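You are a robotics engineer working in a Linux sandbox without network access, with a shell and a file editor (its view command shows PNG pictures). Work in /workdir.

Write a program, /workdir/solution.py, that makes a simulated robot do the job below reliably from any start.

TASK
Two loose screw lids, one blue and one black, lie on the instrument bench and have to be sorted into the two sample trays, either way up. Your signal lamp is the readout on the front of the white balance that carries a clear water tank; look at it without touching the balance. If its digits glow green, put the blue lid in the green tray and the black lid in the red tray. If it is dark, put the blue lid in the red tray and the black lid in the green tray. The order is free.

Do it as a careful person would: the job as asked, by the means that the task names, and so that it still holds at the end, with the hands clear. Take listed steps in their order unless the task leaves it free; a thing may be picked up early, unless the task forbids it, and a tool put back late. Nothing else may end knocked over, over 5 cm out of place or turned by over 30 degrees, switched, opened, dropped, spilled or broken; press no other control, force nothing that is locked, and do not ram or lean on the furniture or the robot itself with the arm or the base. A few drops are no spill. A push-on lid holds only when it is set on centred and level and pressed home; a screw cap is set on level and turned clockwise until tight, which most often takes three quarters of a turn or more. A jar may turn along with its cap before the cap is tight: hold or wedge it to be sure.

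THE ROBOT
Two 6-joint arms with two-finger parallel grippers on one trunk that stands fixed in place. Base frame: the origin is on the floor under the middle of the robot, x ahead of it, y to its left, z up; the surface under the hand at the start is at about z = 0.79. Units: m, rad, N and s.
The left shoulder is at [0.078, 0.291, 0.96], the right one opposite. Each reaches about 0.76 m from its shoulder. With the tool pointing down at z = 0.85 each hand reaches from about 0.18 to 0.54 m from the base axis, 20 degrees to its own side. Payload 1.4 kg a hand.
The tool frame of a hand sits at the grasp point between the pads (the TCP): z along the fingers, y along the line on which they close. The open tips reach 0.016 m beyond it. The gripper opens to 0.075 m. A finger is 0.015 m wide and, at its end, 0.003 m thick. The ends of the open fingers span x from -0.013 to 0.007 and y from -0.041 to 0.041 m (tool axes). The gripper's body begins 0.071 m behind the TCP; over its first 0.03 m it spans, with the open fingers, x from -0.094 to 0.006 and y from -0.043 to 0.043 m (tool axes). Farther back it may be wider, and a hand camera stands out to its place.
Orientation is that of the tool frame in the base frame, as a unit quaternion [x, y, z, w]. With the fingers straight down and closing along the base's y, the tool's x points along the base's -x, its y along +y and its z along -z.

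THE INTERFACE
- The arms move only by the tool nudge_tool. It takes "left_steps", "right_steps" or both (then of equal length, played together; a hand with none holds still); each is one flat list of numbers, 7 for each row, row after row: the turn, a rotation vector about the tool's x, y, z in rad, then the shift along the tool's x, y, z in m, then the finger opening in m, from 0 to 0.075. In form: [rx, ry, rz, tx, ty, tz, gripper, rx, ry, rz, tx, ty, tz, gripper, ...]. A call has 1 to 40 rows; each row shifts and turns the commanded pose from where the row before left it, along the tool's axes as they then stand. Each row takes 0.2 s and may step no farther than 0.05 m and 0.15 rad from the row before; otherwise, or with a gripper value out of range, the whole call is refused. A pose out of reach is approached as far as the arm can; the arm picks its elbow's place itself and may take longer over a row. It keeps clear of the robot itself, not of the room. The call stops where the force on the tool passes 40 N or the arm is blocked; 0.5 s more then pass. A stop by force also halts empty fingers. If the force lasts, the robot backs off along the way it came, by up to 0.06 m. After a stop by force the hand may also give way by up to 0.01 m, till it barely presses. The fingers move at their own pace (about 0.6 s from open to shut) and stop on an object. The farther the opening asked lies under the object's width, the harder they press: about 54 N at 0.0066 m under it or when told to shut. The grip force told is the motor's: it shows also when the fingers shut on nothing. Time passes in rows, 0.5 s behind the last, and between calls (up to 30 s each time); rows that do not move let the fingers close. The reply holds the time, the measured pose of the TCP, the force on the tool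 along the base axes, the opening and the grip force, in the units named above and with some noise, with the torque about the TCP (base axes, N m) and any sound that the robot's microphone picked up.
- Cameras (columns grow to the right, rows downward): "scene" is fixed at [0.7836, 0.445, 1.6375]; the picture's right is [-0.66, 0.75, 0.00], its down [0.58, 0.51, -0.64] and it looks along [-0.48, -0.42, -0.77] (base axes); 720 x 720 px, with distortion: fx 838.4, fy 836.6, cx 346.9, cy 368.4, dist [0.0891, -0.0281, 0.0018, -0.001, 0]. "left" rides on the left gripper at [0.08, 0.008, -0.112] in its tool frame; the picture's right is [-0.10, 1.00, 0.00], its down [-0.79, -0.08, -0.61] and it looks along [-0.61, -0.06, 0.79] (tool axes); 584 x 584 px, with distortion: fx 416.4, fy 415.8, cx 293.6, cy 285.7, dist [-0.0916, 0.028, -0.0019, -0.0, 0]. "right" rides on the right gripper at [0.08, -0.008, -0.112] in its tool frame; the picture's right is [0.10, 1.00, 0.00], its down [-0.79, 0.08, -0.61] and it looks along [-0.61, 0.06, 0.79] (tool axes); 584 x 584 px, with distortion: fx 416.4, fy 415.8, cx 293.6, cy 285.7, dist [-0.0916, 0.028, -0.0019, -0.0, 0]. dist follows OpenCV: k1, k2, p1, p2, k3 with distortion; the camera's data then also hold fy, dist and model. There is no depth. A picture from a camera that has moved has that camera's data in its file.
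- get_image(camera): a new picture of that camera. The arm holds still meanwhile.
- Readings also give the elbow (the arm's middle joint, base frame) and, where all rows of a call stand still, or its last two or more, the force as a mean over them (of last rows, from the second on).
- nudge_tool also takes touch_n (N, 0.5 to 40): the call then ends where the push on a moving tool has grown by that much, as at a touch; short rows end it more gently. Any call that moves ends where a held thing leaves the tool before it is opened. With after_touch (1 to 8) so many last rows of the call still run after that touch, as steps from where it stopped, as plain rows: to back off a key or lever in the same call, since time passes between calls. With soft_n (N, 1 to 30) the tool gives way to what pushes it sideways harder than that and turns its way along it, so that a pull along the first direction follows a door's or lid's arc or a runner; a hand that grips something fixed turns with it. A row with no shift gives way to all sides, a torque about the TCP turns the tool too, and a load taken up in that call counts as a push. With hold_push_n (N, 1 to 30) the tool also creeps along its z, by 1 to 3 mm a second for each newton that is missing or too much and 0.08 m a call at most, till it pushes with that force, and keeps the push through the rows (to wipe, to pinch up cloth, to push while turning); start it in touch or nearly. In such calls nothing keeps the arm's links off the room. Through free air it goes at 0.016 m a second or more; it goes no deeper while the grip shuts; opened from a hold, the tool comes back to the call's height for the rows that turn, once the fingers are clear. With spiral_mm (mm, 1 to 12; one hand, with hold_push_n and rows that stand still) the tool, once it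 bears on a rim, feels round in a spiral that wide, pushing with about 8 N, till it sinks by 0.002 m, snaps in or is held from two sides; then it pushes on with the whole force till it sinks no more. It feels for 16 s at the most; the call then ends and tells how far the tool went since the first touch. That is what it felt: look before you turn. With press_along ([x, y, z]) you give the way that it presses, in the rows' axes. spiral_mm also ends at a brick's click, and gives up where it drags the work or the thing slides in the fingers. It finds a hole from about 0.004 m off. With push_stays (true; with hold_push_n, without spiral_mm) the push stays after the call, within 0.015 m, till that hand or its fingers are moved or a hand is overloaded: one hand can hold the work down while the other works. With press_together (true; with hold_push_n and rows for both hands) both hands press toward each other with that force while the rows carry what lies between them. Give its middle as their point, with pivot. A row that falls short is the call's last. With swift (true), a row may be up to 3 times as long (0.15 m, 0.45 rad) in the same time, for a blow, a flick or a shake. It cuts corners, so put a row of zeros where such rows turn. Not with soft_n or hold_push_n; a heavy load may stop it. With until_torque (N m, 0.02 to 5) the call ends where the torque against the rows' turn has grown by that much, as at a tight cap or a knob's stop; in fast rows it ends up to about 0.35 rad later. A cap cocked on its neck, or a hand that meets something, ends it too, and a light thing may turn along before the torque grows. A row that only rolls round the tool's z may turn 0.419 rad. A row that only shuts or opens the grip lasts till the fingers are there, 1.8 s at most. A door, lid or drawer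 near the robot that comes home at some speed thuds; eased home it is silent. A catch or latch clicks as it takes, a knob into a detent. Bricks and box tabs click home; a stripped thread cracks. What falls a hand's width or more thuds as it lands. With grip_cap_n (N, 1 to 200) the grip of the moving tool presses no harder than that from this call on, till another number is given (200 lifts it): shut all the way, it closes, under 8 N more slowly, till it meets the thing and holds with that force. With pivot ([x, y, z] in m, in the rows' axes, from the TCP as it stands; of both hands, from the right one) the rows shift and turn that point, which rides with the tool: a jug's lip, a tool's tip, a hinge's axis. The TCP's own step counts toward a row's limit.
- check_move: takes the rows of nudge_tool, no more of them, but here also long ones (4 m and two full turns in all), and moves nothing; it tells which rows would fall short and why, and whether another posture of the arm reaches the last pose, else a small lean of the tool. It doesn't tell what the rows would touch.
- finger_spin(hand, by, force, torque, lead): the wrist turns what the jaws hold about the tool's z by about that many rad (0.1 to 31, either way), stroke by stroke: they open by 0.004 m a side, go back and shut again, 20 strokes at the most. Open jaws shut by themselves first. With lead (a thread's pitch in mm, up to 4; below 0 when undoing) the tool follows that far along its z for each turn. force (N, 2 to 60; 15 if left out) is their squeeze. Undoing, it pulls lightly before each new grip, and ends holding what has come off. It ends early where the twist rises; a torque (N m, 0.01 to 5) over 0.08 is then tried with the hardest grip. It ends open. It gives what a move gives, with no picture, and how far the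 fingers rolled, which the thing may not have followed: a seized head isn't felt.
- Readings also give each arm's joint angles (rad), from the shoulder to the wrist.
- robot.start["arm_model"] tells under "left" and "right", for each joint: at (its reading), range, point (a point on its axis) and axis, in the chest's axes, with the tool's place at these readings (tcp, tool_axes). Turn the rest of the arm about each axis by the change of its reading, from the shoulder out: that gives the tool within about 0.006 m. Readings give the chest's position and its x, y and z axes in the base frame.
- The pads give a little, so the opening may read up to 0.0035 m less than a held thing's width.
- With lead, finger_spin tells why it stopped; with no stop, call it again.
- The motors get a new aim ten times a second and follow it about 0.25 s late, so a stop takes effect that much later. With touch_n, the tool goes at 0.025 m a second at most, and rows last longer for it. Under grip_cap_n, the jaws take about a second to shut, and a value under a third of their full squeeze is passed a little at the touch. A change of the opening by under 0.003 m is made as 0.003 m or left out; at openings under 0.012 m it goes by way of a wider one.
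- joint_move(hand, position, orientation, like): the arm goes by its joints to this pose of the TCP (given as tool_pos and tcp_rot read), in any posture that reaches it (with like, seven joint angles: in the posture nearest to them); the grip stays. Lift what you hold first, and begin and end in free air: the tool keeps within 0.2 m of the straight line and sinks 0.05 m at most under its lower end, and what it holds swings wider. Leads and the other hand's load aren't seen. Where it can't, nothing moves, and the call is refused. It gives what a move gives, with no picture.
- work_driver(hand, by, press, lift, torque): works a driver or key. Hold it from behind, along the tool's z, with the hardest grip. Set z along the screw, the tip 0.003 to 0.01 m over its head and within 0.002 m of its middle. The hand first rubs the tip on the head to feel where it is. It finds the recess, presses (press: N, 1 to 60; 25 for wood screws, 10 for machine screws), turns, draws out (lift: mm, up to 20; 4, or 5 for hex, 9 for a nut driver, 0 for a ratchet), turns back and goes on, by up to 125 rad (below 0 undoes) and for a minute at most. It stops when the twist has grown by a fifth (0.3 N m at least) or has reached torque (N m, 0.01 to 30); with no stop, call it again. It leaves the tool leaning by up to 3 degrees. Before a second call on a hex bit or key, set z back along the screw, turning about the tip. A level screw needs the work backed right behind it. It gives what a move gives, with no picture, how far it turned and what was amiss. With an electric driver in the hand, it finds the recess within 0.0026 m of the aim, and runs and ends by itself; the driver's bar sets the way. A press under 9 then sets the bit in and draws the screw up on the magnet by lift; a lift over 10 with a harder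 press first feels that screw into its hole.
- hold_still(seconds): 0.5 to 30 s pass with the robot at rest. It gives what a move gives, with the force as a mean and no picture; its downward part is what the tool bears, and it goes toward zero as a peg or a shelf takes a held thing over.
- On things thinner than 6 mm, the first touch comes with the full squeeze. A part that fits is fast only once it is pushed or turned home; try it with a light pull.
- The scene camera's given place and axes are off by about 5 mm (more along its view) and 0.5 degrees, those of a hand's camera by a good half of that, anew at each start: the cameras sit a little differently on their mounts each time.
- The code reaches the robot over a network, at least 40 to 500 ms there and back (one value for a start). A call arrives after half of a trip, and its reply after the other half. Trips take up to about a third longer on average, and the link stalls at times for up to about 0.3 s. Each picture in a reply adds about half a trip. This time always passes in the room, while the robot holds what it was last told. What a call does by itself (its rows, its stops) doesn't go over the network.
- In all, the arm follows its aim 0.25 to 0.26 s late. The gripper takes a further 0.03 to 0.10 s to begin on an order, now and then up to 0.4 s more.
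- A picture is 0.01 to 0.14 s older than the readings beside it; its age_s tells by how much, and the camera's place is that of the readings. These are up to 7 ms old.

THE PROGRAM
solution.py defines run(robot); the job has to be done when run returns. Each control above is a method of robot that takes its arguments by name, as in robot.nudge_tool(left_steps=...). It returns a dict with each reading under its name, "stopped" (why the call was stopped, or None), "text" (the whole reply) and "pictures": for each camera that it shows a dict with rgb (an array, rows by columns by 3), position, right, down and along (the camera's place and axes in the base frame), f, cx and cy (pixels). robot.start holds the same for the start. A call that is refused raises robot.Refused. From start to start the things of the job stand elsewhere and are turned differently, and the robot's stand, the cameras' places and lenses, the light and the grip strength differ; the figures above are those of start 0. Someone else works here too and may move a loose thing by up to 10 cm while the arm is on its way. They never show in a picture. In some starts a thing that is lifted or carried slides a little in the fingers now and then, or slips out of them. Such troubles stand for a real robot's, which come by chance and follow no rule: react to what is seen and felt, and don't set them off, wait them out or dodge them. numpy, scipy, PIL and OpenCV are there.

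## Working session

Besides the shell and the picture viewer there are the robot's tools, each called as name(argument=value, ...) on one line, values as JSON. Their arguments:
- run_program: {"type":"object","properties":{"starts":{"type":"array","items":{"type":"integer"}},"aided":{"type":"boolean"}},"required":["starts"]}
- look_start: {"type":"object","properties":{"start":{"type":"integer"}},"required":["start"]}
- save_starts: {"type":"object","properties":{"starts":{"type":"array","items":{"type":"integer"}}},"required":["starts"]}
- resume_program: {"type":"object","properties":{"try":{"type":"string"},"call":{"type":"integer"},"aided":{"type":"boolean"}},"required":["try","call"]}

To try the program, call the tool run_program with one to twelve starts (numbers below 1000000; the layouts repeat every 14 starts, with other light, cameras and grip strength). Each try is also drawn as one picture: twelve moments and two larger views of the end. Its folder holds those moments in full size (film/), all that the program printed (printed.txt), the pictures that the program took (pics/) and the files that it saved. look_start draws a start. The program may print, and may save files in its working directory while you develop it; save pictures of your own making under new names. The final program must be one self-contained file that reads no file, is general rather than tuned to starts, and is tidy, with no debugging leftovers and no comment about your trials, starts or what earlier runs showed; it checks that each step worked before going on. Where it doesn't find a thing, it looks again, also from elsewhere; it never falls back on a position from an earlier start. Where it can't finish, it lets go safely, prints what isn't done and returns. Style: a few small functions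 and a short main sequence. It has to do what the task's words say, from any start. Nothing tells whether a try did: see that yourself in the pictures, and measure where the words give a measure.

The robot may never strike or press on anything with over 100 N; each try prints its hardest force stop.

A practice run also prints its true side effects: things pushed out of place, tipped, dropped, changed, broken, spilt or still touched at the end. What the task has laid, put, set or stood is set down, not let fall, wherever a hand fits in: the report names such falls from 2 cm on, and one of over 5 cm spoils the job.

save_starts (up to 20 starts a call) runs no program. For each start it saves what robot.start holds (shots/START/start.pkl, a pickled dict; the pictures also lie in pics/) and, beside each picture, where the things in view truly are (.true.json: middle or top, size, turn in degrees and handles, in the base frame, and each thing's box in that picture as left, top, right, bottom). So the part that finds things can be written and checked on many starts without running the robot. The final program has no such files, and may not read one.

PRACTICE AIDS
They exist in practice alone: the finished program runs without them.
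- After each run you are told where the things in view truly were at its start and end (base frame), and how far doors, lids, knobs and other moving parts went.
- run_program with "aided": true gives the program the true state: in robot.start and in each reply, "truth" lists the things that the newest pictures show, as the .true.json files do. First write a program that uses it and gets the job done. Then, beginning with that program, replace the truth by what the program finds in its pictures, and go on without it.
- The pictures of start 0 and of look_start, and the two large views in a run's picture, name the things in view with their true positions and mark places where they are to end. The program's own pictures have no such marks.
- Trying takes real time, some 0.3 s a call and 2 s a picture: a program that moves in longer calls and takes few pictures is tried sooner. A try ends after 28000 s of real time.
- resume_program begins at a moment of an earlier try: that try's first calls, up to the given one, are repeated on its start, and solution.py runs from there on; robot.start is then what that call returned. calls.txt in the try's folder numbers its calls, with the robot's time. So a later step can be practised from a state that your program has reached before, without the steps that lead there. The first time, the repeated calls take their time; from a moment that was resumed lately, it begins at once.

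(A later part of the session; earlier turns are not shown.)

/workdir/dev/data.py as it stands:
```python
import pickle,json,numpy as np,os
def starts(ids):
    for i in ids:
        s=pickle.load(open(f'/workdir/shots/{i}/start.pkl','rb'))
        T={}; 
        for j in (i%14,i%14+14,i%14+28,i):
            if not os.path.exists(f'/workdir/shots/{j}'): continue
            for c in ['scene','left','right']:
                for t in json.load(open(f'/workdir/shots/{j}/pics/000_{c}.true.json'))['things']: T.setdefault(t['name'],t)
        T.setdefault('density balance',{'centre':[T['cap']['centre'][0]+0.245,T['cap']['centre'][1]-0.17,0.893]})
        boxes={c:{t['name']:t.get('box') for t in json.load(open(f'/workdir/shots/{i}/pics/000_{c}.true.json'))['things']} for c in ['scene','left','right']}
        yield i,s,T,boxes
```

View /workdir/dev/c2.png

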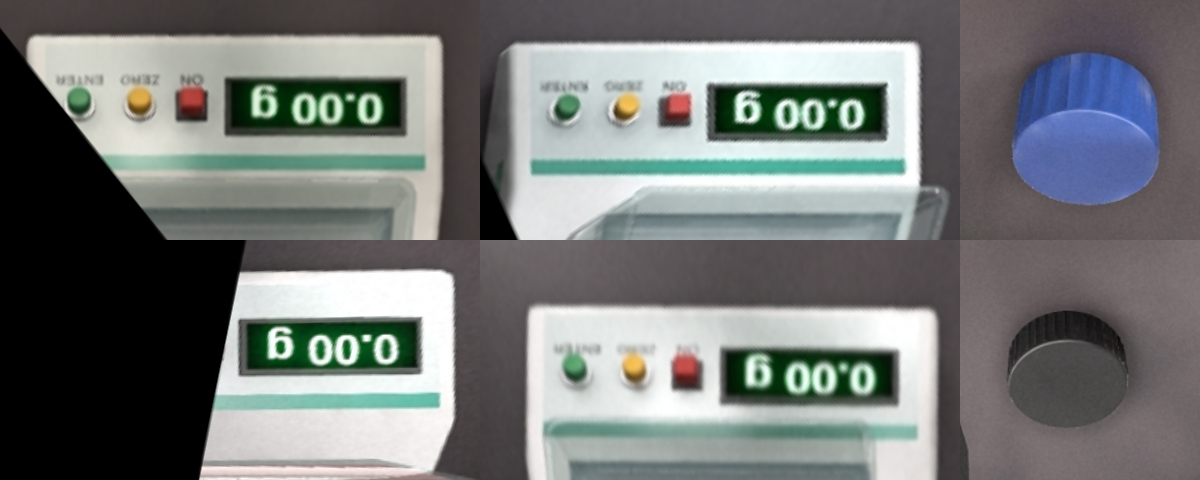

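```bash
cd /workdir; cat > dev/main.py <<'E'
"""Sort the blue and the black lid into the sample trays, as the balance's readout tells.

Things are found by fitting their outlines to the pictures. A place is an array
(x, y, z of the foot, yaw) in the base frame.
"""
from collections import namedtuple

import cv2
import numpy as np
from scipy.spatial.transform import Rotation

Shape = namedtuple("Shape", "half corner height margin")  # upright, with rounded corners
Plan = namedtuple("Plan", "cost spot yaw lean")           # a pose of the hand over the bench

BENCH_Z = 0.79
READOUT_Z = 0.838
TRAY_FLOOR = 0.004
TRAY_WALL = 0.003
LIDS = ("blue lid", "black lid")
TRAYS = ("green tray", "red tray")
SHAPES = {
    "blue lid": Shape((0.023, 0.023), 0.023, 0.026, 0.02),
    "black lid": Shape((0.021, 0.021), 0.021, 0.016, 0.02),
    "green tray": Shape((0.085, 0.065), 0.012, 0.035, 0.03),
    "red tray": Shape((0.085, 0.065), 0.012, 0.035, 0.03),
    "bottle": Shape((0.042, 0.042), 0.042, 0.168, 0.06),
    "balance": Shape((0.145, 0.105), 0.005, 0.055, 0.04),
    "tank": Shape((0.105, 0.085), 0.005, 0.206, 0.05),
    "arm mount": Shape((0.178, 0.43), 0.005, 0.103, 0.02),
}
LEAST_SCORE = {"blue lid": 0.3, "black lid": 0.55, "green tray": 0.3, "red tray": 0.3, "bottle": 0.5}

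ARM_BASE = {"left": np.array([0.06, 0.3]), "right": np.array([0.06, -0.3])}
INWARD = {"left": -1, "right": 1}
SHOULDER_OUT, SHOULDER_Z = 0.02, 0.96
WRIST = np.array([-0.044, 0.0, -0.24])  # in the tool frame
PAD = np.array([-0.003, 0.0, 0.008])    # in the tool frame: where a lid is held
WRIST_REACH = 0.508
OPEN, SHUT = 0.075, 0.0
GRIP_N, TOUCH_N = 25, 6
HOVER = 0.06


class Setback(Exception):
    """A step did not work out."""


def apart(a, b):
    return np.hypot(a[0] - b[0], a[1] - b[1])


def grid(*axes):
    return np.stack(np.meshgrid(*axes), -1).reshape(-1, len(axes))


def ramp(values, low, high):
    return np.clip((values - low) / (high - low), 0, 1)


# ---------------------------------------------------------------- seeing

class View:
    """An undistorted picture, with a map for each thing of how much the pixels look like it."""

    def __init__(self, picture):
        lens = np.array([[picture["f"], 0, picture["cx"]],
                         [0, picture.get("fy", picture["f"]), picture["cy"]], [0, 0, 1]])
        distortion = np.array(picture.get("dist", np.zeros(5)), float)
        rgb = cv2.undistort(np.asarray(picture["rgb"], np.uint8), lens, distortion)
        self.eye = np.array(picture["position"])
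        self.matrix = lens @ np.array([picture["right"], picture["down"], picture["along"]])
        self.log_rgb = np.log(cv2.GaussianBlur(rgb.astype(np.float32), (0, 0), 0.7) + 8)
        r, g, b = cv2.split(self.log_rgb)
        self.likeness = {
            "blue lid": ramp(b - np.maximum(r, g), 0.2, 0.5),
            "black lid": -(self.log_rgb.max(2) + 1.5 * abs(r - g + 0.15)) / 0.3,
            "green tray": ramp(g - np.maximum(r, b), 0.1, 0.3),
            "red tray": ramp(r - np.maximum(g, b), 0.35, 0.65),
            "bottle": np.maximum(self.log_rgb.min(2), 4.2) / 0.5,
            "stripe": ramp(np.minimum(g, b + 0.15) - r, 0.15, 0.3) * ramp(g, 4.2, 4.5),
        }

    def sample(self, name, flat, z):
        """The likeness at points given as x + iy and z; NaN outside the picture."""
        points = np.dstack(np.broadcast_arrays(flat.real, flat.imag, z))
        seen = (points - self.eye) @ self.matrix.T
        pixels = np.clip(seen[..., :2] / np.maximum(seen[..., 2:], 1e-3), -9, 9999)
        return cv2.remap(self.likeness[name], pixels.astype(np.float32), None,
                         cv2.INTER_LINEAR, borderValue=np.nan)

    def on_level(self, pixels, z):
        """Where the rays through these pixels meet the level z."""
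        rays = np.c_[pixels, np.ones(len(pixels))] @ np.linalg.inv(self.matrix).T
        return self.eye[:2] + rays[:, :2] * (z - self.eye[2]) / np.minimum(rays[:, 2:], -1e-6)


def outline(shape):
    """Points round a shape's footprint and their outward normals, as complex numbers."""
    angles = (np.arange(32) + 0.5) * np.pi / 16
    rays = np.c_[np.cos(angles), np.sin(angles)]
    border = rays / abs(rays / shape.half).max(1, keepdims=True)
    inner = np.array(shape.half) - shape.corner
    core = np.clip(border, -inner, inner)
    normals = (border - core) @ [1, 1j]
    normals /= abs(normals)
    return core @ [1, 1j] + shape.corner * normals, normals


def outline_scores(view, name, places, gap):
    """For each place, the share of the thing's silhouette that the picture bears out."""
    shape = SHAPES[name]
    points, normals = outline(shape)
    scores = []
    for x, y, z, yaw in (part.T[..., None] for part in np.array_split(places, len(places) // 8000 + 1)):
        edge, out = points * np.exp(1j * yaw) + x + 1j * y, normals * np.exp(1j * yaw)
        away = np.cos(np.angle(out / (edge - complex(*view.eye[:2]))))
        if name == "bottle":  # its foot and its straight sides
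            level, weight = z + 0.11 * ramp(away, -0.5, 0.5), 1.5 * (away < 0.5)
        else:                 # the near edge of the foot and the far edge of the top
            level, weight = z + shape.height * (away > 0), 1
        inside, outside = (view.sample(name, edge + d * out, level) for d in (-gap, gap))
        contrast = np.clip(inside - outside, -1, 1) - (outside if name in TRAYS else 0)
        scores.append(np.nan_to_num(contrast * weight).mean(1))
    return np.concatenate(scores)


def sightings(view, name, middle=(0.5, 0.0), span=(0.32, 0.46)):
    """The best few separate (score, place) of a thing in a patch of the bench."""
    step, yaws = (0.012, np.arange(18) * np.pi / 18) if name in TRAYS else (0.004, [0])
    places = grid(*(np.arange(m - s, m + s, step) for m, s in zip(middle, span)), [BENCH_Z], yaws)
    scores = outline_scores(view, name, places, SHAPES[name].half[1] * 0.15)
    found = []
    while len(found) < 3 and scores.max() > LEAST_SCORE[name]:
        found.append((scores.max(), places[scores.argmax()]))
        scores[apart(places.T, found[-1][1]) < 3 * SHAPES[name].half[0]] = 0
    return found


def refine(view, name, place, free_height):
    """Fit a place closely. From near by, the thing's size in the picture gives its height too."""
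    for step in np.array([0.002, 0.0015, 0.001, 0.0006]) * (2 if name in TRAYS else 1):
        steps = np.arange(-3, 4) * step
        shifts = grid(steps, steps, steps if free_height else [0], steps * 10 if name in TRAYS else [0])
        ray = place[:3] - view.eye
        shifts[:, :2] += shifts[:, 2:3] * ray[:2] / ray[2]
        places = place + shifts
        places = places[abs(places[:, 2] - BENCH_Z) < 0.016]
        scores = outline_scores(view, name, places, 2.2 * step)
        place = places[scores > scores.max() - 0.01].mean(0)
    return place


def find(views, name, not_at=()):
    """The place on which the views agree best, as the first of them that shows it has it."""
    seen = [(view, score, place) for view in views for score, place in sightings(view, name)
            if all(apart(place, other) > 0.03 for other in not_at)]
    groups = [[s for s in seen if apart(s[2], place) < 0.06] for _, _, place in seen]
    if not groups:
        return None
    group = max(groups, key=lambda g: sum(score ** 2 for _, score, _ in g))
    view, _, place = next(s for s in group if s[1] > 0.7 * max(score for _, score, _ in group))
    return refine(view, name, place, free_height=False)


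def find_readout(view):
    """The dark window beside the teal stripe on the white panel: (place, whether it glows)."""
    value = view.log_rgb.max(2)
    white = cv2.dilate(view.log_rgb.min(2), np.ones((31, 31)))
    dark = (value < white - 0.6).astype(np.uint8)
    contours, links = cv2.findContours(dark, cv2.RETR_CCOMP, cv2.CHAIN_APPROX_NONE)
    for contour in (c for c, link in zip(contours, links[0] if contours else []) if link[3] < 0):
        flat = view.on_level(contour[:, 0], READOUT_Z).astype(np.float32)
        middle, sides, angle = cv2.minAreaRect(flat)
        if not (0.07 < max(sides) < 0.125 and 0.013 < min(sides) < 0.055
                and cv2.contourArea(flat) > 0.65 * sides[0] * sides[1]):
            continue
        across = np.radians(angle + 90 * (sides[0] > sides[1]))
        for yaw in (across, across + np.pi):
            beside = np.linspace(0.6, 1.4, 9)[:, None] * min(sides) + 1j * np.linspace(-0.03, 0.03, 13)
            stripe = view.sample("stripe", complex(*middle) + beside * np.exp(1j * yaw), READOUT_Z)
            if np.nan_to_num(stripe).max(0).mean() > 0.5:
                return np.array([*middle, BENCH_Z, yaw]), glows(view, contour, white)
    return None, None


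def glows(view, contour, white):
    """True for bright digits on green, False for a dark window, None if it is unclear."""
    window = cv2.drawContours(np.zeros(white.shape, np.uint8), [contour], 0, 1, cv2.FILLED)
    depth = cv2.distanceTransform(window, cv2.DIST_L2, 3)
    core = depth > 0.35 * depth.max()
    r, g, b = view.log_rgb[core].T
    digits = np.mean(g > np.median(white[window > 0]) - 0.5)
    green = np.mean(g - np.maximum(r, b) > 0.25)
    if digits > 0.08 and green > 0.15:
        return True
    return False if digits < 0.02 else None


# ---------------------------------------------------------------- planning

def beyond_edge(name, place, points):
    """How far points lie outside a thing's footprint; negative within it."""
    shape = SHAPES[name]
    local = (points[..., 0] - place[0] + 1j * (points[..., 1] - place[1])) * np.exp(-1j * place[3])
    dx = abs(local.real) - shape.half[0] + shape.corner
    dy = abs(local.imag) - shape.half[1] + shape.corner
    return np.hypot(np.maximum(dx, 0), np.maximum(dy, 0)) + np.minimum(np.maximum(dx, dy), 0) - shape.corner


def crowding(obstacles, centres, radii):
    """For each set of balls, how deep it comes into the margins kept round the obstacles."""
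    total = 0
    for name, place in obstacles.items():
        aside = beyond_edge(name, place, centres)
        if name in TRAYS:
            aside = np.maximum(aside, -aside - TRAY_WALL)
        above = centres[..., 2] - BENCH_Z - SHAPES[name].height
        gaps = np.hypot(np.maximum(aside, 0), np.maximum(above, 0)) + np.minimum(np.maximum(aside, above), 0)
        total = total + np.maximum(1 - (gaps - radii).min(-1) / SHAPES[name].margin, 0) ** 2
    return total


def hand_balls(opening, lid=None):
    """Centres (tool frame) and radii of balls that fill the hand, its camera and a held lid."""
    balls = [(0.08, 0, -0.112, 0.02), (0.04, 0, -0.125, 0.01), (-0.044, 0, -0.13, 0.035),
             (-0.044, 0, -0.18, 0.035), (-0.105, 0, -0.167, 0.045), (-0.044, 0, -0.24, 0.05)]
    for side in (-1, 1):
        balls += [(x, side * 0.025, -0.09, 0.025) for x in (-0.015, -0.07)]
        for z, back, radius in ((0.014, -0.011, 0.002), (0.0, -0.013, 0.003), (-0.015, -0.016, 0.005),
                                (-0.03, -0.025, 0.008), (-0.045, -0.04, 0.01), (-0.06, -0.075, 0.013)):
            balls += [(x, side * (opening / 2 + radius), z, radius) for x in (0.007 - radius, back)]
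    if lid:
        balls.append((*PAD, SHAPES[lid].corner))
    return np.array(balls)[:, :3], np.array(balls)[:, 3]


def hand_pose(hand, spot, yaw, lean, height=0.0):
    """TCP and rotation that put the pads over a spot (or many), the tips at a height above it.

    The fingers close level, and lean from straight down away from the arm's base, turned by yaw.
    """
    way = spot[..., :2] - ARM_BASE[hand]
    heading, lean = np.arctan2(way[..., 1], way[..., 0]) + np.radians(yaw), np.radians(lean)
    rotation = Rotation.from_euler("ZY", np.stack([heading, np.pi - lean], -1))
    position = spot[..., :3] - rotation.apply(PAD)
    position[..., 2] += 0.008 * np.cos(lean) + 0.01 * np.sin(lean) + height
    return position, rotation


def best_plan(hand, spots, balls, obstacles, usual_lean):
    """The reachable pose over one of the spots that has the most room; its cost is inf if none."""
    options = grid(np.arange(len(spots)), np.arange(-90, 91, 15), np.arange(0, 51, 5))
    spot, yaw, lean = spots[options[:, 0]], options[:, 1], options[:, 2]
    position, rotation = hand_pose(hand, spot, yaw, lean)
    wrist = position + rotation.apply(WRIST)
    stretch = np.hypot(apart(wrist.T, ARM_BASE[hand]) - SHOULDER_OUT, wrist[:, 2] - SHOULDER_Z)
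    centres = position[:, None] + balls[0] @ rotation.as_matrix().transpose(0, 2, 1)
    cost = (10 * crowding(obstacles, centres, balls[1]) + (yaw / 60) ** 2 + ((lean - usual_lean) / 30) ** 2
            + ramp(lean, 40, 60) * 4 + ramp(stretch, 0.47, WRIST_REACH) * 0.5
            + 5 * apart(spot.T, spots.mean(0)))
    cost[(stretch > WRIST_REACH) | (stretch < 0.13)] = np.inf
    best = cost.argmin()
    return Plan(cost[best], spot[best], yaw[best], lean[best])


def tray_spots(tray):
    """Points on a tray's floor that have room for a lid."""
    flat = grid(np.linspace(-0.05, 0.05, 11), np.linspace(-0.03, 0.03, 7)) @ [1, 1j] * np.exp(1j * tray[3])
    return np.c_[flat.real, flat.imag, np.full(len(flat), TRAY_FLOOR)] + tray[:3]


# ---------------------------------------------------------------- acting

class Worker:
    """The robot, with its latest readings and the places where it last saw things."""

    def __init__(self, robot):
        self.robot = robot
        self.readings = robot.start
        self.places = {"arm mount": np.array([0, 0, BENCH_Z, 0])}
        self.held = {"left": None, "right": None}
        self.not_at = {lid: [] for lid in LIDS}

    def pose(self, hand):
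        return (np.array(self.readings[hand + "_tool_pos"]),
                Rotation.from_quat(self.readings[hand + "_tcp_rot"]))

    def width(self, hand):
        return self.readings[hand + "_width"]

    def view(self, camera):
        return View(self.robot.get_image(camera=camera)["pictures"][camera])

    def obstacles(self, but):
        return {name: place for name, place in self.places.items() if name != but}

    def send(self, hand, rows, **options):
        steps = [float(value) for row in rows for value in row]
        self.readings = self.robot.nudge_tool(**{hand + "_steps": steps}, **options)

    def check_hold(self, hand):
        lid = self.held[hand]
        if lid and abs(self.width(hand) - 2 * SHAPES[lid].corner) > 0.012:
            self.held[hand] = None
            raise Setback(f"the {lid} is not between the fingers")

    def move(self, hand, position, rotation, opening, step=0.03, **options):
        """Go straight to a pose; tells whether the arm was stopped on the way."""
        here, turned = self.pose(hand)
        shift, turn = position - here, (turned.inv() * rotation).as_rotvec()
        count = int(min(40, 1 + max(np.linalg.norm(shift) / step, np.linalg.norm(turn) / 0.12)))
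        axes = (turned * Rotation.from_rotvec(turn * k / count) for k in range(count))
        self.send(hand, [[*turn / count, *a.inv().apply(shift / count), opening] for a in axes], **options)
        self.check_hold(hand)
        return bool(self.readings["stopped"])

    def travel(self, hand, position, rotation, opening):
        """Go to a pose by the lowest way that is clear of what has been seen."""
        here, turned = self.pose(hand)
        shares = np.linspace(0, 1, 15)[:, None]
        turns = turned * Rotation.from_rotvec(shares * (turned.inv() * rotation).as_rotvec())
        centres, radii = hand_balls(max(opening, self.width(hand)), self.held[hand])
        centres = centres @ turns.as_matrix().transpose(0, 2, 1)
        ways = []
        for level in BENCH_Z + np.array([0.0, 0.11, 0.15, 0.2]):
            start, end = (np.array([*p[:2], max(p[2], level)]) for p in (here, position))
            line = start + shares * (end - start)
            tight = crowding(self.obstacles(self.held[hand]), line[:, None] + centres, radii)
            ways.append((tight.max() - max(tight[0], tight[-1]) + 2 * level, start, end))
        _, start, end = min(ways, key=lambda way: way[0])
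        for point, axes in ((start, turned), (end, rotation), (position, rotation)):
            now, facing = self.pose(hand)
            if np.linalg.norm(point - now) > 0.003 or (facing.inv() * axes).magnitude() > 0.03:
                if self.move(hand, point, axes, opening):
                    raise Setback(f"the {hand} arm was stopped: {self.readings['stopped']}")

    def lower(self, hand, position, rotation, opening):
        """Sink to a pose gently; a touch well above it counts only if the hand gets no farther."""
        for _ in range(4):
            before = self.pose(hand)[0][2]
            touched = self.move(hand, position, rotation, opening, step=0.004, touch_n=TOUCH_N)
            now = self.pose(hand)[0][2]
            if not touched or now < position[2] + 0.008 or now > before - 0.001:
                break
        return now - position[2]

    def rise(self, hand, opening):
        position, rotation = self.pose(hand)
        way = position[:2] - ARM_BASE[hand]
        position[2] = max(position[2], BENCH_Z + 0.02 + HOVER)
        position[:2] -= 0.005 * way / np.linalg.norm(way)
        self.move(hand, position, rotation, opening, step=0.015)

    def park(self, hand, yaw=35, lean=25):
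        """Hold the empty hand high on its own side, its camera looking over the bench."""
        spot = np.array([*ARM_BASE[hand] + [0.23, 0], BENCH_Z])
        self.travel(hand, *hand_pose(hand, spot, INWARD[hand] * yaw, lean, 0.21), SHUT)

    def survey(self):
        return [self.view(camera) for camera in ("scene", "right", "left")]

    def look_round(self):
        """Views of the bench, again and again from other poses of the empty hands."""
        for yaw, lean in ((35, 25), (60, 30), (5, 30), (35, 5), (-25, 15)):
            for hand in ARM_BASE:
                if not self.held[hand]:
                    self.park(hand, yaw, lean)
            yield self.survey()

    def note(self, views, names):
        """Find things in the views and keep their places; gives those that were found."""
        found = {name: find(views, name, self.not_at.get(name, ())) for name in names}
        found = {name: place for name, place in found.items() if place is not None}
        self.places.update(found)
        return found

    def locate(self, names):
        """Look until these things are found, noting the others on the way."""
        missing = set(names)
        for views in self.look_round():
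            missing -= set(self.note(views, LEAST_SCORE))
            if not missing:
                return
        raise Setback("could not find the " + " and the ".join(sorted(missing)))

    def look_closely(self, hand, name):
        """Find a thing again with a hand's camera; gives how far it is from where it was thought."""
        view, old = self.view(hand), self.places[name]
        seen = sightings(view, name, old[:2], (0.13, 0.13))
        if not seen:
            return None
        _, place = max(seen, key=lambda s: s[0] - 3 * apart(s[1], old))
        self.places[name] = refine(view, name, place, free_height=True)
        return apart(self.places[name], old)

    def lies_in(self, lid, tray):
        return beyond_edge(tray, self.places[tray], self.places[lid]) < -0.008

    def plan_grasp(self, hand, lid, lean):
        spots = self.places[lid][None, :3]
        return best_plan(hand, spots, hand_balls(OPEN), self.obstacles(lid), min(lean, 30))

    def plan_release(self, hand, lid, tray, lean=15):
        balls = hand_balls(2 * SHAPES[lid].corner + 0.012, lid)
        return best_plan(hand, tray_spots(self.places[tray]), balls, self.obstacles(lid), lean)


def read_lamp(worker):
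    """Whether the readout glows, once two views agree. Notes where the balance stands."""
    votes = []
    for views in worker.look_round():
        for place, glowing in map(find_readout, views):
            if glowing is not None:
                votes.append((glowing, place))
        lit = sum(glowing for glowing, _ in votes)
        if abs(2 * lit - len(votes)) >= 2:
            break
    if 2 * lit == len(votes):
        raise Setback("could not read the balance's readout")
    readout = votes[0][1]
    for name, offset in (("balance", 0.112 - 0.04j), ("tank", 0.155 - 0.04j)):
        offset *= np.exp(1j * readout[3])
        worker.places[name] = readout + [offset.real, offset.imag, 0, 0]
    return 2 * lit > len(votes)


def choose_hand(worker, lid, tray):
    """The hand with the most room at both ends of the way, and its lean over the tray."""
    options = []
    for hand in ARM_BASE:
        release = worker.plan_release(hand, lid, tray)
        options.append((release.cost + worker.plan_grasp(hand, lid, release.lean).cost, hand, release.lean))
    cost, hand, lean = min(options)
    if np.isinf(cost):
        raise Setback(f"no hand reaches both the {lid} and the {tray}")
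    return hand, lean


def approach(worker, hand, lid, lean):
    """Bring the open fingers down round a lid, following it if it has been moved."""
    heights = [HOVER + 0.01, 0.04, 0.0]
    stage = 0
    for _ in range(10):
        if stage == 0:
            plan = worker.plan_grasp(hand, lid, lean)
            if np.isinf(plan.cost):
                raise Setback(f"the {lid} is out of the {hand} hand's reach")
        pose = hand_pose(hand, worker.places[lid][:3], plan.yaw, plan.lean, heights[stage])
        if stage < 2:
            worker.travel(hand, *pose, OPEN)
        elif worker.lower(hand, *pose, OPEN) > 0.009:
            raise Setback(f"the fingers met something above the {lid}")
        moved = worker.look_closely(hand, lid)
        if moved is None:
            raise Setback(f"the {lid} is not where it was seen")
        if stage == 2:
            position, rotation = worker.pose(hand)
            off = rotation.inv().apply([*worker.places[lid][:2] - (position + rotation.apply(PAD))[:2], 0])
            if np.hypot(off[0], off[2]) < 0.006 and abs(off[1]) < 0.011:
                return plan
            worker.move(hand, position + [0, 0, 0.04], rotation, OPEN, step=0.015)
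        stage = 0 if moved > 0.02 else stage % 2 + 1
    raise Setback(f"could not get the fingers round the {lid}")


def grasp(worker, hand, lid):
    worker.send(hand, [[0] * 6 + [SHUT]] * 3, grip_cap_n=GRIP_N)
    worker.held[hand] = lid
    worker.check_hold(hand)
    worker.rise(hand, SHUT)


def deliver(worker, hand, lid, tray, lean):
    """Carry the held lid over the tray, check on the tray from there and set the lid down."""
    for _ in range(4):
        plan = worker.plan_release(hand, lid, tray, lean)
        if np.isinf(plan.cost):
            raise Setback(f"the {tray} is out of the {hand} hand's reach")
        worker.travel(hand, *hand_pose(hand, plan.spot, plan.yaw, plan.lean + 4, HOVER), SHUT)
        moved = worker.look_closely(hand, tray)
        if moved is None:
            worker.locate([tray])
        elif moved < 0.008:
            break
    else:
        raise Setback(f"could not make sure where the {tray} is")
    if worker.lower(hand, *hand_pose(hand, plan.spot, plan.yaw, plan.lean, -0.008), SHUT) > 0.028:
        worker.rise(hand, SHUT)
        raise Setback(f"the {lid} met something above the floor of the {tray}")
    worker.places[lid] = np.array([*plan.spot, 0])
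    let_go(worker, hand)


def let_go(worker, hand):
    opening = min(OPEN, worker.width(hand) + 0.014)
    worker.held[hand] = None
    worker.send(hand, [[0] * 6 + [opening]] * 3)
    worker.rise(hand, opening)


def sort_lid(worker, lid, tray):
    hand, lean = choose_hand(worker, lid, tray)
    try:
        plan = approach(worker, hand, lid, lean)
        grasp(worker, hand, lid)
        deliver(worker, hand, lid, tray, plan.lean)
    finally:
        worker.rise(hand, SHUT if worker.held[hand] else worker.width(hand))


def run(robot):
    worker = Worker(robot)
    worker.note([View(robot.start["pictures"][camera]) for camera in ("scene", "right", "left")], LEAST_SCORE)
    lit = read_lamp(worker)
    goals = dict(zip(LIDS, TRAYS if lit else TRAYS[::-1]))
    print("The readout", "glows." if lit else "is dark.")
    for _ in range(8):
        try:
            worker.locate(LIDS + TRAYS)
            left_over = [lid for lid in LIDS if not worker.lies_in(lid, goals[lid])]
            if not left_over:
                print("Both lids are in their trays.")
                return
            sort_lid(worker, left_over[0], goals[left_over[0]])
        except Setback as setback:
            print("Setback:", setback)
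    print("Not done")
E
cat > dev/hook.py <<'E'

# ======================= development logging (not part of the final file)
import pickle as _pk
_run = run
np.set_printoptions(suppress=True, precision=4, linewidth=200)
_TN={'blue lid':'cap','black lid':'lid','green tray':'tray pass','red tray':'tray hold','bottle':'cleaner bottle'}
_truth={}
class _Rec:
    def __init__(s, robot): s.r=robot; s.start=robot.start; s.Refused=robot.Refused; s.n=0
    def _t(s,o):
        s.n+=1
        for t in o.get('truth',[]) or []: _truth[t['name']]=t
    def get_image(s, **k):
        o=s.r.get_image(**k); s._t(o); return o
    def nudge_tool(s, **k):
        o=s.r.nudge_tool(**k); s._t(o); h='left' if 'left_steps' in k else 'right'
        R=Rotation.from_quat(o[h+'_tcp_rot']); z=R.apply([0,0,1])
        print(f"  #{s.n} t={o['t']} {h} rows={len(k[h+'_steps'])//7}",{a:b for a,b in k.items() if 'steps' not in a} or '',o[h+'_tool_pos'],'lean %.0f'%np.degrees(np.arccos(-z[2])),'w',o[h+'_width'],'g',o[h+'_grip_force'],'F',o[h+'_contact_force'],o['stopped'] or '',[l for l in o['text'].split('\n') if 'sound' in l or 'short' in l or 'heard' in l] or '')
        return o
def _err(name,p):
    t=_truth.get(_TN.get(name))
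    if not t or p is None: return ''
    c=t.get('centre',t.get('top')); z=t['foot_top_z'][0] if 'foot_top_z' in t else 0.79
    return 'err mm '+str(np.round((p[:3]-[c[0],c[1],z])*1000).astype(int))+(' tilt %s'%t['tilt'] if t.get('tilt') else '')
_lc=Worker.look_closely
def _look(self,hand,name,*a,**k):
    m=_lc(self,hand,name,*a,**k); p,R=self.pose(hand)
    print('  look',hand,name,None if m is None else round(m*1000),self.places.get(name),_err(name,self.places.get(name)),'rel',np.round((self.places[name][:3]-p-R.apply(PAD))*1000) if name in self.places else ''); return m
Worker.look_closely=_look
_nt=Worker.note
def _note(self,views,names):
    f=_nt(self,views,names); print('  note',[f'{n} {np.round(p[:2],3)} {_err(n,p)}' for n,p in f.items()]); return f
Worker.note=_note
_bp=best_plan
def best_plan(hand,spots,*a):
    p=_bp(hand,spots,*a); print('  plan',hand,len(spots),'cost %.2f'%p.cost,p.spot,'yaw',p.yaw,'lean',p.lean); return p
_fr=find_readout
def find_readout(v):
    o=_fr(v); print('  readout',o); return o
def run(robot):
    for t in robot.start.get('truth',[]) or []: _truth[t['name']]=t
    _run(_Rec(robot))
E
cat dev/main.py dev/hook.py > solution.py
cat > dev/ev2.py <<'E'
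import sys,time; sys.path.insert(0,'/workdir/dev')
from data import *; from main import *
TN={'blue lid':'cap','black lid':'lid','green tray':'tray pass','red tray':'tray hold','bottle':'cleaner bottle'}
np.set_printoptions(suppress=True,precision=3,linewidth=200)
E={n:[] for n in TN}; RO=[]
for i,s,T,B in starts(range(int(sys.argv[1]),int(sys.argv[2]))):
    views=[View(s['pictures'][c]) for c in('scene','right','left')]
    for n,tn in TN.items():
        p=find(views,n); t=np.array(T[tn].get('centre',T[tn].get('top'))) if tn in T else None
        if t is None: continue
        e=None if p is None else apart(p,t)
        if e is None or e>0.025: print(i,n,'found',p,'true',t)
        else: E[n].append(e)
    b=T['density balance']['centre']; ro=[find_readout(v) for v in views]
    RO.append(''.join({True:'L',False:'D',None:'?'}[g] if p is not None else '-' for p,g in ro))
    for p,g in ro:
        if p is not None and (apart(p,[b[0]-.112,b[1]+.04])>0.04 or abs(np.angle(np.exp(1j*p[3])))>0.15): print(i,'readout off',p,b)
print({n:(len(e),round(max(e),3)) for n,e in E.items()}); print(' '.join(RO))
E
time python3 dev/ev2.py 0 40
```

```text
0 bottle found [0.557 0.241 0.79  0.   ] true [0.578 0.258 0.874]
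1 bottle found [ 0.502 -0.237  0.79   0.   ] true [0.435 0.31  0.874]
1 readout off [ 0.612 -0.079  0.79   1.326] [0.595, -0.29, 0.893]
3 bottle found [ 0.5   -0.192  0.79   0.   ] true [0.48  0.389 0.874]
4 readout off [ 0.535 -0.099  0.79   0.563] [0.595, -0.34, 0.893]
7 bottle found [ 0.566 -0.373  0.79   0.   ] true [0.61  0.352 0.874]
10 black lid found [ 0.414 -0.017  0.79   0.   ] true [ 0.39  -0.04   0.798]
11 bottle found [ 0.547 -0.356  0.79   0.   ] true [0.521 0.327 0.874]
12 bottle found None true [0.605 0.334 0.874]
15 green tray found [ 0.553 -0.097  0.79   1.315] true [ 0.581 -0.082  0.794]
15 readout off [ 0.468 -0.114  0.79   1.59 ] [0.595, -0.29, 0.893]
18 bottle found [0.385 0.258 0.79  0.   ] true [0.628 0.3   0.874]
19 bottle found [ 0.615 -0.208  0.79   0.   ] true [0.528 0.312 0.874]
20 bottle found [ 0.607 -0.182  0.79   0.   ] true [0.655 0.358 0.874]
21 bottle found [ 0.543 -0.253  0.79   0.   ] true [0.61  0.352 0.874]
24 bottle found [ 0.542 -0.349  0.79   0.   ] true [0.684 0.281 0.874]
26 bottle found [ 0.637 -0.223  0.79   0.   ] true [0.605 0.334 0.874]
27 bottle found [ 0.594 -0.237  0.79   0.   ] true [0.583 0.328 0.874]
29 bottle found [ 0.492 -0.232  0.79   0.   ] true [0.435 0.31  0.874]
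30 green tray found [0.642 0.003 0.79  0.177] true [ 0.63  -0.035  0.794]
30 bottle found [0.558 0.365 0.79  0.   ] true [0.568 0.335 0.874]
31 readout off [ 0.533 -0.069  0.79   1.518] [0.595, -0.24, 0.893]
32 readout off [ 0.528 -0.094  0.79   0.538] [0.595, -0.34, 0.893]
34 bottle found [ 0.764 -0.311  0.79   0.   ] true [0.655 0.358 0.874]
35 bottle found [ 0.548 -0.234  0.79   0.   ] true [0.61  0.352 0.874]
36 bottle found [ 0.546 -0.26   0.79   0.   ] true [0.577 0.236 0.874]
37 bottle found [ 0.557 -0.289  0.79   0.   ] true [0.589 0.183 0.874]
38 bottle found [0.285 0.027 0.79  0.   ] true [0.684 0.281 0.874]
{'blue lid': (40, np.float64(0.019)), 'black lid': (39, np.float64(0.018)), 'green tray': (38, np.float64(0.018)), 'red tray': (40, np.float64(0.021)), 'bottle': (20, np.float64(0.019))}
L-- L-D L-- L-- LD- --- L-- L-- L-- --- L-- L-- L-- L-- L-- L-D L-- --- L-- L-- L-- L-- L-- L-- L-- L-- --- L-- --- L-- L-- L-D LD- L-- L-- L-- L-- L-- L-- L--
real	2m34.984s
user	2m31.463s
sys	0m6.296s
```

```bash
cd /workdir; python3 - <<'E'
s=open('dev/main.py').read()
a=s.index('def find_readout'); b=s.index('# ---------------------------------------------------------------- planning')
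s=s[:a]+'''def find_readout(view):
    """The dark window beside the teal stripe on the white panel: (place, whether it glows)."""
    white = cv2.dilate(view.log_rgb.min(2), np.ones((31, 31)))
    dark = (view.log_rgb.max(2) < white - 0.6).astype(np.uint8)
    for contour in cv2.findContours(dark, cv2.RETR_LIST, cv2.CHAIN_APPROX_NONE)[0]:
        flat = view.on_level(contour[:, 0], READOUT_Z).astype(np.float32)
        middle, sides, angle = cv2.minAreaRect(flat)
        if not (0.07 < max(sides) < 0.125 and 0.013 < min(sides) < 0.055
                and cv2.contourArea(flat) > 0.65 * sides[0] * sides[1]):
            continue
        across = np.radians(angle + 90 * (sides[0] > sides[1]))
        for yaw in (across, across + np.pi):
            beside = np.linspace(0.6, 1.4, 9)[:, None] * min(sides) + 1j * np.linspace(-0.03, 0.03, 13)
            stripe = view.sample("stripe", complex(*middle) + beside * np.exp(1j * yaw), READOUT_Z)
            glowing = glows(view, contour) if np.nan_to_num(stripe).max(0).mean() > 0.5 else None
            if glowing is not None:
                return np.array([*middle, BENCH_Z, yaw]), glowing
    return None, None


def glows(view, contour):
    """True for bright digits on green, False for a dark window, None if it is neither."""
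    window = cv2.drawContours(np.zeros(view.log_rgb.shape[:2], np.uint8), [contour], 0, 1, cv2.FILLED)
    depth = cv2.distanceTransform(window, cv2.DIST_L2, 3)
    outside = cv2.distanceTransform(1 - window, cv2.DIST_L2, 3)
    panel = view.log_rgb[(outside > 1) & (outside < 4)]
    white = np.percentile(panel.min(1), 30)
    if np.percentile(np.ptp(panel, axis=1), 70) > 0.35 or white < 4.5:
        return None
    r, g, b = view.log_rgb[depth > 0.35 * depth.max()].T
    digits, green = np.mean(g > white - 0.3), np.mean(g - np.maximum(r, b) > 0.25)
    if digits > 0.08 and green > 0.15:
        return True
    return False if digits < 0.02 else None


'''+s[b:]
s=s.replace('''        if name == "bottle":  # its foot and its straight sides
            level, weight = z + 0.11 * ramp(away, -0.5, 0.5), 1.5 * (away < 0.5)
        else:                 # the near edge of the foot and the far edge of the top
            level, weight = z + shape.height * (away > 0), 1
        inside, outside = (view.sample(name, edge + d * out, level) for d in (-gap, gap))
        contrast = np.clip(inside - outside, -1, 1) - (outside if name in TRAYS else 0)
        scores.append(np.nan_to_num(contrast * weight).mean(1))
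''','''        if name == "bottle":  # its foot and its straight sides
            level, weight = z + 0.11 * ramp(away, -0.5, 0.5), 1.5 * (away < 0.5)
        else:                 # the near edge of the foot and the far edge of the top
            level, weight = z + shape.height * (away > 0), 1
        inside, outside = (view.sample(name, edge + d * out, level) for d in (-gap, gap))
        spill = view.sample(name, edge + gap * out, level) if False else 0
        contrast = np.clip(inside - outside, -1, 1) - (outside if name in TRAYS else 0)
        if name == "bottle":
            contrast -= 0.5 * ramp(outside, 9.2, 10)
        scores.append(np.nan_to_num(contrast * weight).mean(1))
'''.replace("        spill = view.sample(name, edge + gap * out, level) if False else 0\n",""))
open('dev/main.py','w').write(s)
E
cat > dev/ev3.py <<'E'
import sys,time; sys.path.insert(0,'/workdir/dev')
from data import *; from main import *; import main
from ov import project
np.set_printoptions(suppress=True,precision=3,linewidth=200)
def darken(p,place,colour):
    """paint the digits out: fill the window's inside"""
    v=View(p); hit=[]
    g=main.glows
    main.glows=lambda view,c:(hit.append(c),g(view,c))[1]
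    find_readout(v); main.glows=g
    K=np.array([[p['f'],0,p['cx']],[0,p['fy'],p['cy']],[0,0,1]]); im=cv2.undistort(p['rgb'],K,p['dist'])
    m=cv2.erode(cv2.drawContours(np.zeros(im.shape[:2],np.uint8),[hit[-1]],0,1,-1),np.ones((3,3)))
    im[m>0]=np.clip(np.array(colour)+np.random.randn(int(m.sum()),3)*3,0,255)
    return dict(p,rgb=im,dist=np.zeros(5))
if __name__=='__main__':
  RO=[];DK=[]
  for i,s,T,B in starts(range(40)):
    pics=[s['pictures'][c] for c in('scene','right','left')]; views=[View(p) for p in pics]
    b=T['density balance']['centre']; ro=[find_readout(v) for v in views]
    f=lambda r:''.join({True:'L',False:'D',None:'-'}[g] for p,g in r)
    RO.append(f(ro))
    for p,g in ro:
        if p is not None and (apart(p,[b[0]-.112,b[1]+.04])>0.04 or abs(np.angle(np.exp(1j*p[3])))>0.15): print(i,'readout off',p,b)
    if ro[0][1]: DK.append(f([find_readout(View(darken(pics[0],ro[0][0],c))) for c in((5,8,5),(10,40,15),(60,70,62))]))
    if 'cleaner bottle' in T:
        t=T['cleaner bottle']['centre']
        print(i,[[('T' if apart(p,t)<0.05 else 'f')+'%.2f'%sc for sc,p in sightings(v,'bottle')] for v in views],end='; ')
  print();print(' '.join(RO)); print(' '.join(DK))
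E
time python3 dev/ev3.py | tr -d "' "
```

```text
0[[T0.72],[],[]];1[[f0.57],[f0.70,f0.55],[T0.61]];2[[T0.83],[],[]];3[[],[f0.71],[T0.58]];4[[T0.96],[],[]];5[[T0.79],[f0.58],[]];6[[T0.84,f0.52],[f0.52],[]];7[[T0.78,f0.60],[f0.70],[]];8[[T0.92],[f0.75],[T0.63]];9[[T0.98],[],[T0.67]];10[[T0.77],[f0.67],[]];11[[T0.73],[f0.69],[]];12[[],[],[]];13[[T0.89],[f0.59],[]];14[[T0.98],[],[T0.77]];15[[T0.84],[f0.73],[T0.75]];16[[T0.66],[],[]];17[[T0.97],[f0.73],[]];18[[f0.58],[],[]];19[[],[f0.62],[]];20[[],[],[]];21[[],[f0.66],[]];22[[T0.93],[f0.57],[]];23[[T0.98],[f0.59],[]];24[[],[],[]];25[[T0.74],[],[]];26[[],[],[]];27[[f0.57,T0.55],[f0.62],[]];28[[T0.94,f0.53],[],[T0.71]];29[[],[f0.68],[T0.50]];30[[T0.75],[],[]];31[[T0.95],[],[T0.55]];32[[T0.98],[],[]];33[[T0.58],[f0.65],[T0.51]];34[[],[],[]];35[[f0.52],[f0.67],[]];36[[T0.93],[f0.64],[]];37[[T0.55],[f0.67],[]];38[[],[],[]];39[[T0.77],[f0.62],[T0.55]];
L--L--L--L--L-----L--L--L-----L--L--L--L--L--L--L-----L--L--L--L--L--L--L--L-----L-----L--L--L--L--L--L--L--L--L--L--L--
DDDDDDDDDDDDDDDDDDDDDDDDDDDDDDDDDDDDDDDDDDDDDDDDDDDDDDDDDDDDDDDDDDDDDDDDDDDDDDDDDDDDDDDDDDDDDDDDDDDDDDDDD
real	1m0.161s
user	0m59.328s
sys	0m2.260s
```

```bash
cd /workdir; python3 - <<'E'
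s=open('dev/main.py').read()
s=s.replace('''def find(views, name, not_at=()):''','''def find(views, name, possible=lambda place: True):''')
s=s.replace('''    seen = [(view, score, place) for view in views for score, place in sightings(view, name)
            if all(apart(place, other) > 0.03 for other in not_at)]''','''    seen = [(view, score, place) for view in views for score, place in sightings(view, name)
            if possible(place)]''')
s=s.replace('''        found = {name: find(views, name, self.not_at.get(name, ())) for name in names}
''','''        found = {name: find(views, name, partial(self.possible, name)) for name in names}
''')
s=s.replace('''    def note(self, views, names):''','''    def possible(self, name, place):
        """Not within the balance, and not where a close look has shown it to be a mistake."""
        return (beyond_edge("balance", self.places["balance"], place) > (0.035 if name == "bottle" else 0)
                and all(apart(place, other) > 0.03 for other in self.not_at.get(name, ())))

    def note(self, views, names):''')
s=s.replace("from collections import namedtuple\n","from collections import namedtuple\nfrom functools import partial\n")
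s=s.replace('''    worker.note([View(robot.start["pictures"][camera]) for camera in ("scene", "right", "left")], LEAST_SCORE)
    lit = read_lamp(worker)
''','''    lit = read_lamp(worker)
    worker.note([View(robot.start["pictures"][camera]) for camera in ("scene", "right", "left")], LEAST_SCORE)
''')
open('dev/main.py','w').write(s)
E
cat dev/main.py dev/hook.py > solution.py
```

```text
(no output)
```

run_program(starts=[11], aided=true)

```text
start 11: the program ran to its end; ended at 92 s after 73 calls; force stops 0; side effects: none; picture: runs/004_start11/film.png
truly, at the start (base frame, m): cap middle [0.4, -0.12, 0.803], turned -90.0 degrees; tray pass top [0.694, 0.005, 0.794], turned -10.0 degrees; lid middle [0.39, 0.01, 0.798], turned -90.0 degrees; tray hold top [0.53, 0.182, 0.794], turned -5.0 degrees; sample tray middle [0.53, 0.182, 0.807], turned -5.0 degrees; density balance enter button middle [0.536, -0.368, 0.839], slid to -0.0 (shut 0.0, open 0.003); cleaner bottle middle [0.521, 0.327, 0.874], turned 27.0 degrees; density balance zero button middle [0.536, -0.338, 0.839], slid to -0.0 (shut 0.0, open 0.003); density balance power button middle [0.536, -0.312, 0.839], slid to -0.0 (shut 0.0, open 0.003); fifth instrument bench drawer middle [0.421, 0.095, 0.619], slid to 0.0 (shut 0.0, open 0.36); sixth instrument bench drawer middle [0.421, -0.315, 0.619], slid to 0.0 (shut 0.0, open 0.36); hard rubber durometer lever middle [0.586, 0.43, 1.097], turned to 0.5 degrees (shut 0.0, open 70.0); gauge block middle [0.68, 0.24, 0.795], turned -90.0 degrees; water tank middle [0.66, -0.29, 0.897], turned -90.0 degrees; sample tray middle [0.694, 0.005, 0.807], turned -10.0 degrees; density balance middle [0.645, -0.29, 0.893],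 turned -90.0 degrees
truly, at the end (base frame, m): cap middle [0.685, 0.011, 0.807], turned -50.0 degrees; tray pass top [0.694, 0.005, 0.794], turned -10.0 degrees; lid middle [0.498, 0.185, 0.802], turned -94.0 degrees; tray hold top [0.53, 0.182, 0.794], turned -5.0 degrees; cleaner bottle middle [0.504, 0.331, 0.874], turned 1.0 degrees; density balance power button middle [0.536, -0.312, 0.839], slid to -0.0 (shut 0.0, open 0.003); density balance zero button middle [0.536, -0.338, 0.839], slid to -0.0 (shut 0.0, open 0.003); density balance enter button middle [0.536, -0.368, 0.839], slid to -0.0 (shut 0.0, open 0.003); hard rubber durometer lever middle [0.586, 0.43, 1.097], turned to 0.5 degrees (shut 0.0, open 70.0); hard rubber durometer power button middle [0.55, 0.432, 0.837], slid to -0.0 (shut 0.0, open 0.003); sample tray middle [0.53, 0.182, 0.807], turned -5.0 degrees; hard rubber durometer head middle [0.565, 0.49, 1.13], slid to 0.0003 (shut 0.0, open 0.036); water tank middle [0.66, -0.29, 0.897], turned -90.0 degrees; hard rubber durometer middle [0.6, 0.49, 0.955], turned -90.0 degrees; density balance middle [0.645, -0.29, 0.893], turned -90.0 degrees; sixth instrument bench drawer middle [0.421, -0.315, 0.619], slid to 0.0 (shut 0.0, open 0.36)
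truly, parts that move: density balance enter button slides from 0 (shut) to 3 (open) mm: -0 at the start, -0 to -0 on the way, -0 at the end; density balance zero button slides from 0 (shut) to 3 (open) mm: -0 at the start, -0 to -0 on the way, -0 at the end; density balance power button slides from 0 (shut) to 3 (open) mm: -0 at the start, -0 to -0 on the way, -0 at the end; fifth instrument bench drawer slides from 0 (shut) to 360 (open) mm: 0 at the start, 0 to 0 on the way, 0 at the end; sixth instrument bench drawer slides from 0 (shut) to 360 (open) mm: 0 at the start, 0 to 0 on the way, 0 at the end; hard rubber durometer lever turns from 0 (shut) to 70 (open) degrees: 0.5 at the start, 0.5 to 0.5 on the way, 0.5 at the end; hard rubber durometer head slides from 0 (shut) to 36 (open) mm: 0.3 at the start, 0.3 to 0.3 on the way, 0.3 at the end; hard rubber durometer power button slides from 0 (shut) to 3 (open) mm: -0 at the start, -0 to -0 on the way, -0 at the end
[-4  1 -1] rel [ -8.   7. -79.]
  plan left 77 cost 0.94 [0.5059 0.185  0.7932] yaw -30 lean 10
  #57 t=75.2 left rows=3  [0.5005, 0.1887, 0.8586] lean 13 w 0.0406 g 21.4 F [8.6, -2.5, -0.3]  
  #58 t=76.0 left rows=1  [0.5022, 0.1885, 0.8706] lean 14 w 0.0406 g 20.9 F [5.7, -2.9, 0.5]  
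  look left red tray 3 [0.528  0.1812 0.7872 3.0551] err mm [-2 -1 -3] rel [ 22.  -4. -76.]
  #60 t=77.4 left rows=18 {'touch_n': 6} [0.5022, 0.1884, 0.8701] lean 14 w 0.0406 g 21.5 F [-0.3, -1.0, 0.8] stopped in row 3 (left hand): the force on the tool changed by as much as was asked; the commanded pose now lies on the row's line, as far along as the tool got 
  #61 t=78.2 left rows=1  [0.4979, 0.1896, 0.8645] lean 14 w 0.0406 g 21.2 F [4.1, -0.8, -1.0]  
  #62 t=79.0 left rows=1  [0.4933, 0.1909, 0.8701] lean 14 w 0.0406 g 20.5 F [6.9, -2.5, 0.1]  
Setback: the black lid met something above the floor of the red tray
  note ['blue lid [0.686 0.007] err mm [ 1 -4 -4]', 'black lid [0.573 0.299] err mm [ 76 115 -56] tilt 2', 'green tray [ 0.694 -0.002] err mm [ 0 -7  0]', 'red tray [0.532 0.178] err mm [ 2 -4  0]']
  plan left 77 cost 0.77 [0.5323 0.1782 0.794 ] yaw -15 lean 10
  plan left 1 cost 21.35 [0.5725 0.2987 0.79  ] yaw -75 lean 5
  plan right 77 cost 5.73 [0.5245 0.1992 0.794 ] yaw 15 lean 50
  plan right 1 cost inf [0.5725 0.2987 0.79  ] yaw -90 lean 0
  plan left 1 cost 21.35 [0.5725 0.2987 0.79  ] yaw -75 lean 5
  #66 t=85.7 left rows=5  [0.5613, 0.2943, 0.8776] lean 6 w 0.0746 g 0.0 F [-3.1, -0.5, 0.7]  ['left hand out of reach, approached as far as the arm can: row 5 (row 5: joint 4 at its end (1 is at the shoulder); short by 0.009 m and 0.035 rad)']
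  #67 t=86.5 left rows=1  [0.5613, 0.294, 0.8769] lean 6 w 0.0746 g 0.1 F [1.5, 0.2, -2.0]  
Setback: the black lid is not between the fingers
  #68 t=87.8 left rows=4  [0.5593, 0.2953, 0.8974] lean 6 w 0.0512 g 0.1 F [2.1, -0.1, 0.0]  ['left hand out of reach, approached as far as the arm can: row 1 (row 1: joint 4 at its end (1 is at the shoulder); short by 0.01 m and 0.0 rad)']
  #69 t=90.4 left rows=10  [0.2887, 0.3051, 1.021] lean 25 w 0.0 g 5.2 F [3.4, -1.6, 3.5]  
  #70 t=91.1 left rows=1  [0.2844, 0.304, 1.0175] lean 25 w 0.0 g 5.4 F [2.3, -1.0, 2.1]  
  note ['blue lid [0.686 0.007] err mm [ 1 -4 -4]', 'black lid [0.5   0.184] err mm [ 2 -1 -4]', 'green tray [ 0.694 -0.001] err mm [ 0 -6  0]', 'red tray [0.532 0.178] err mm [ 2 -4  0]', 'bottle [0.506 0.332] err mm [2 1 0]']
Both lids are in their trays.
```

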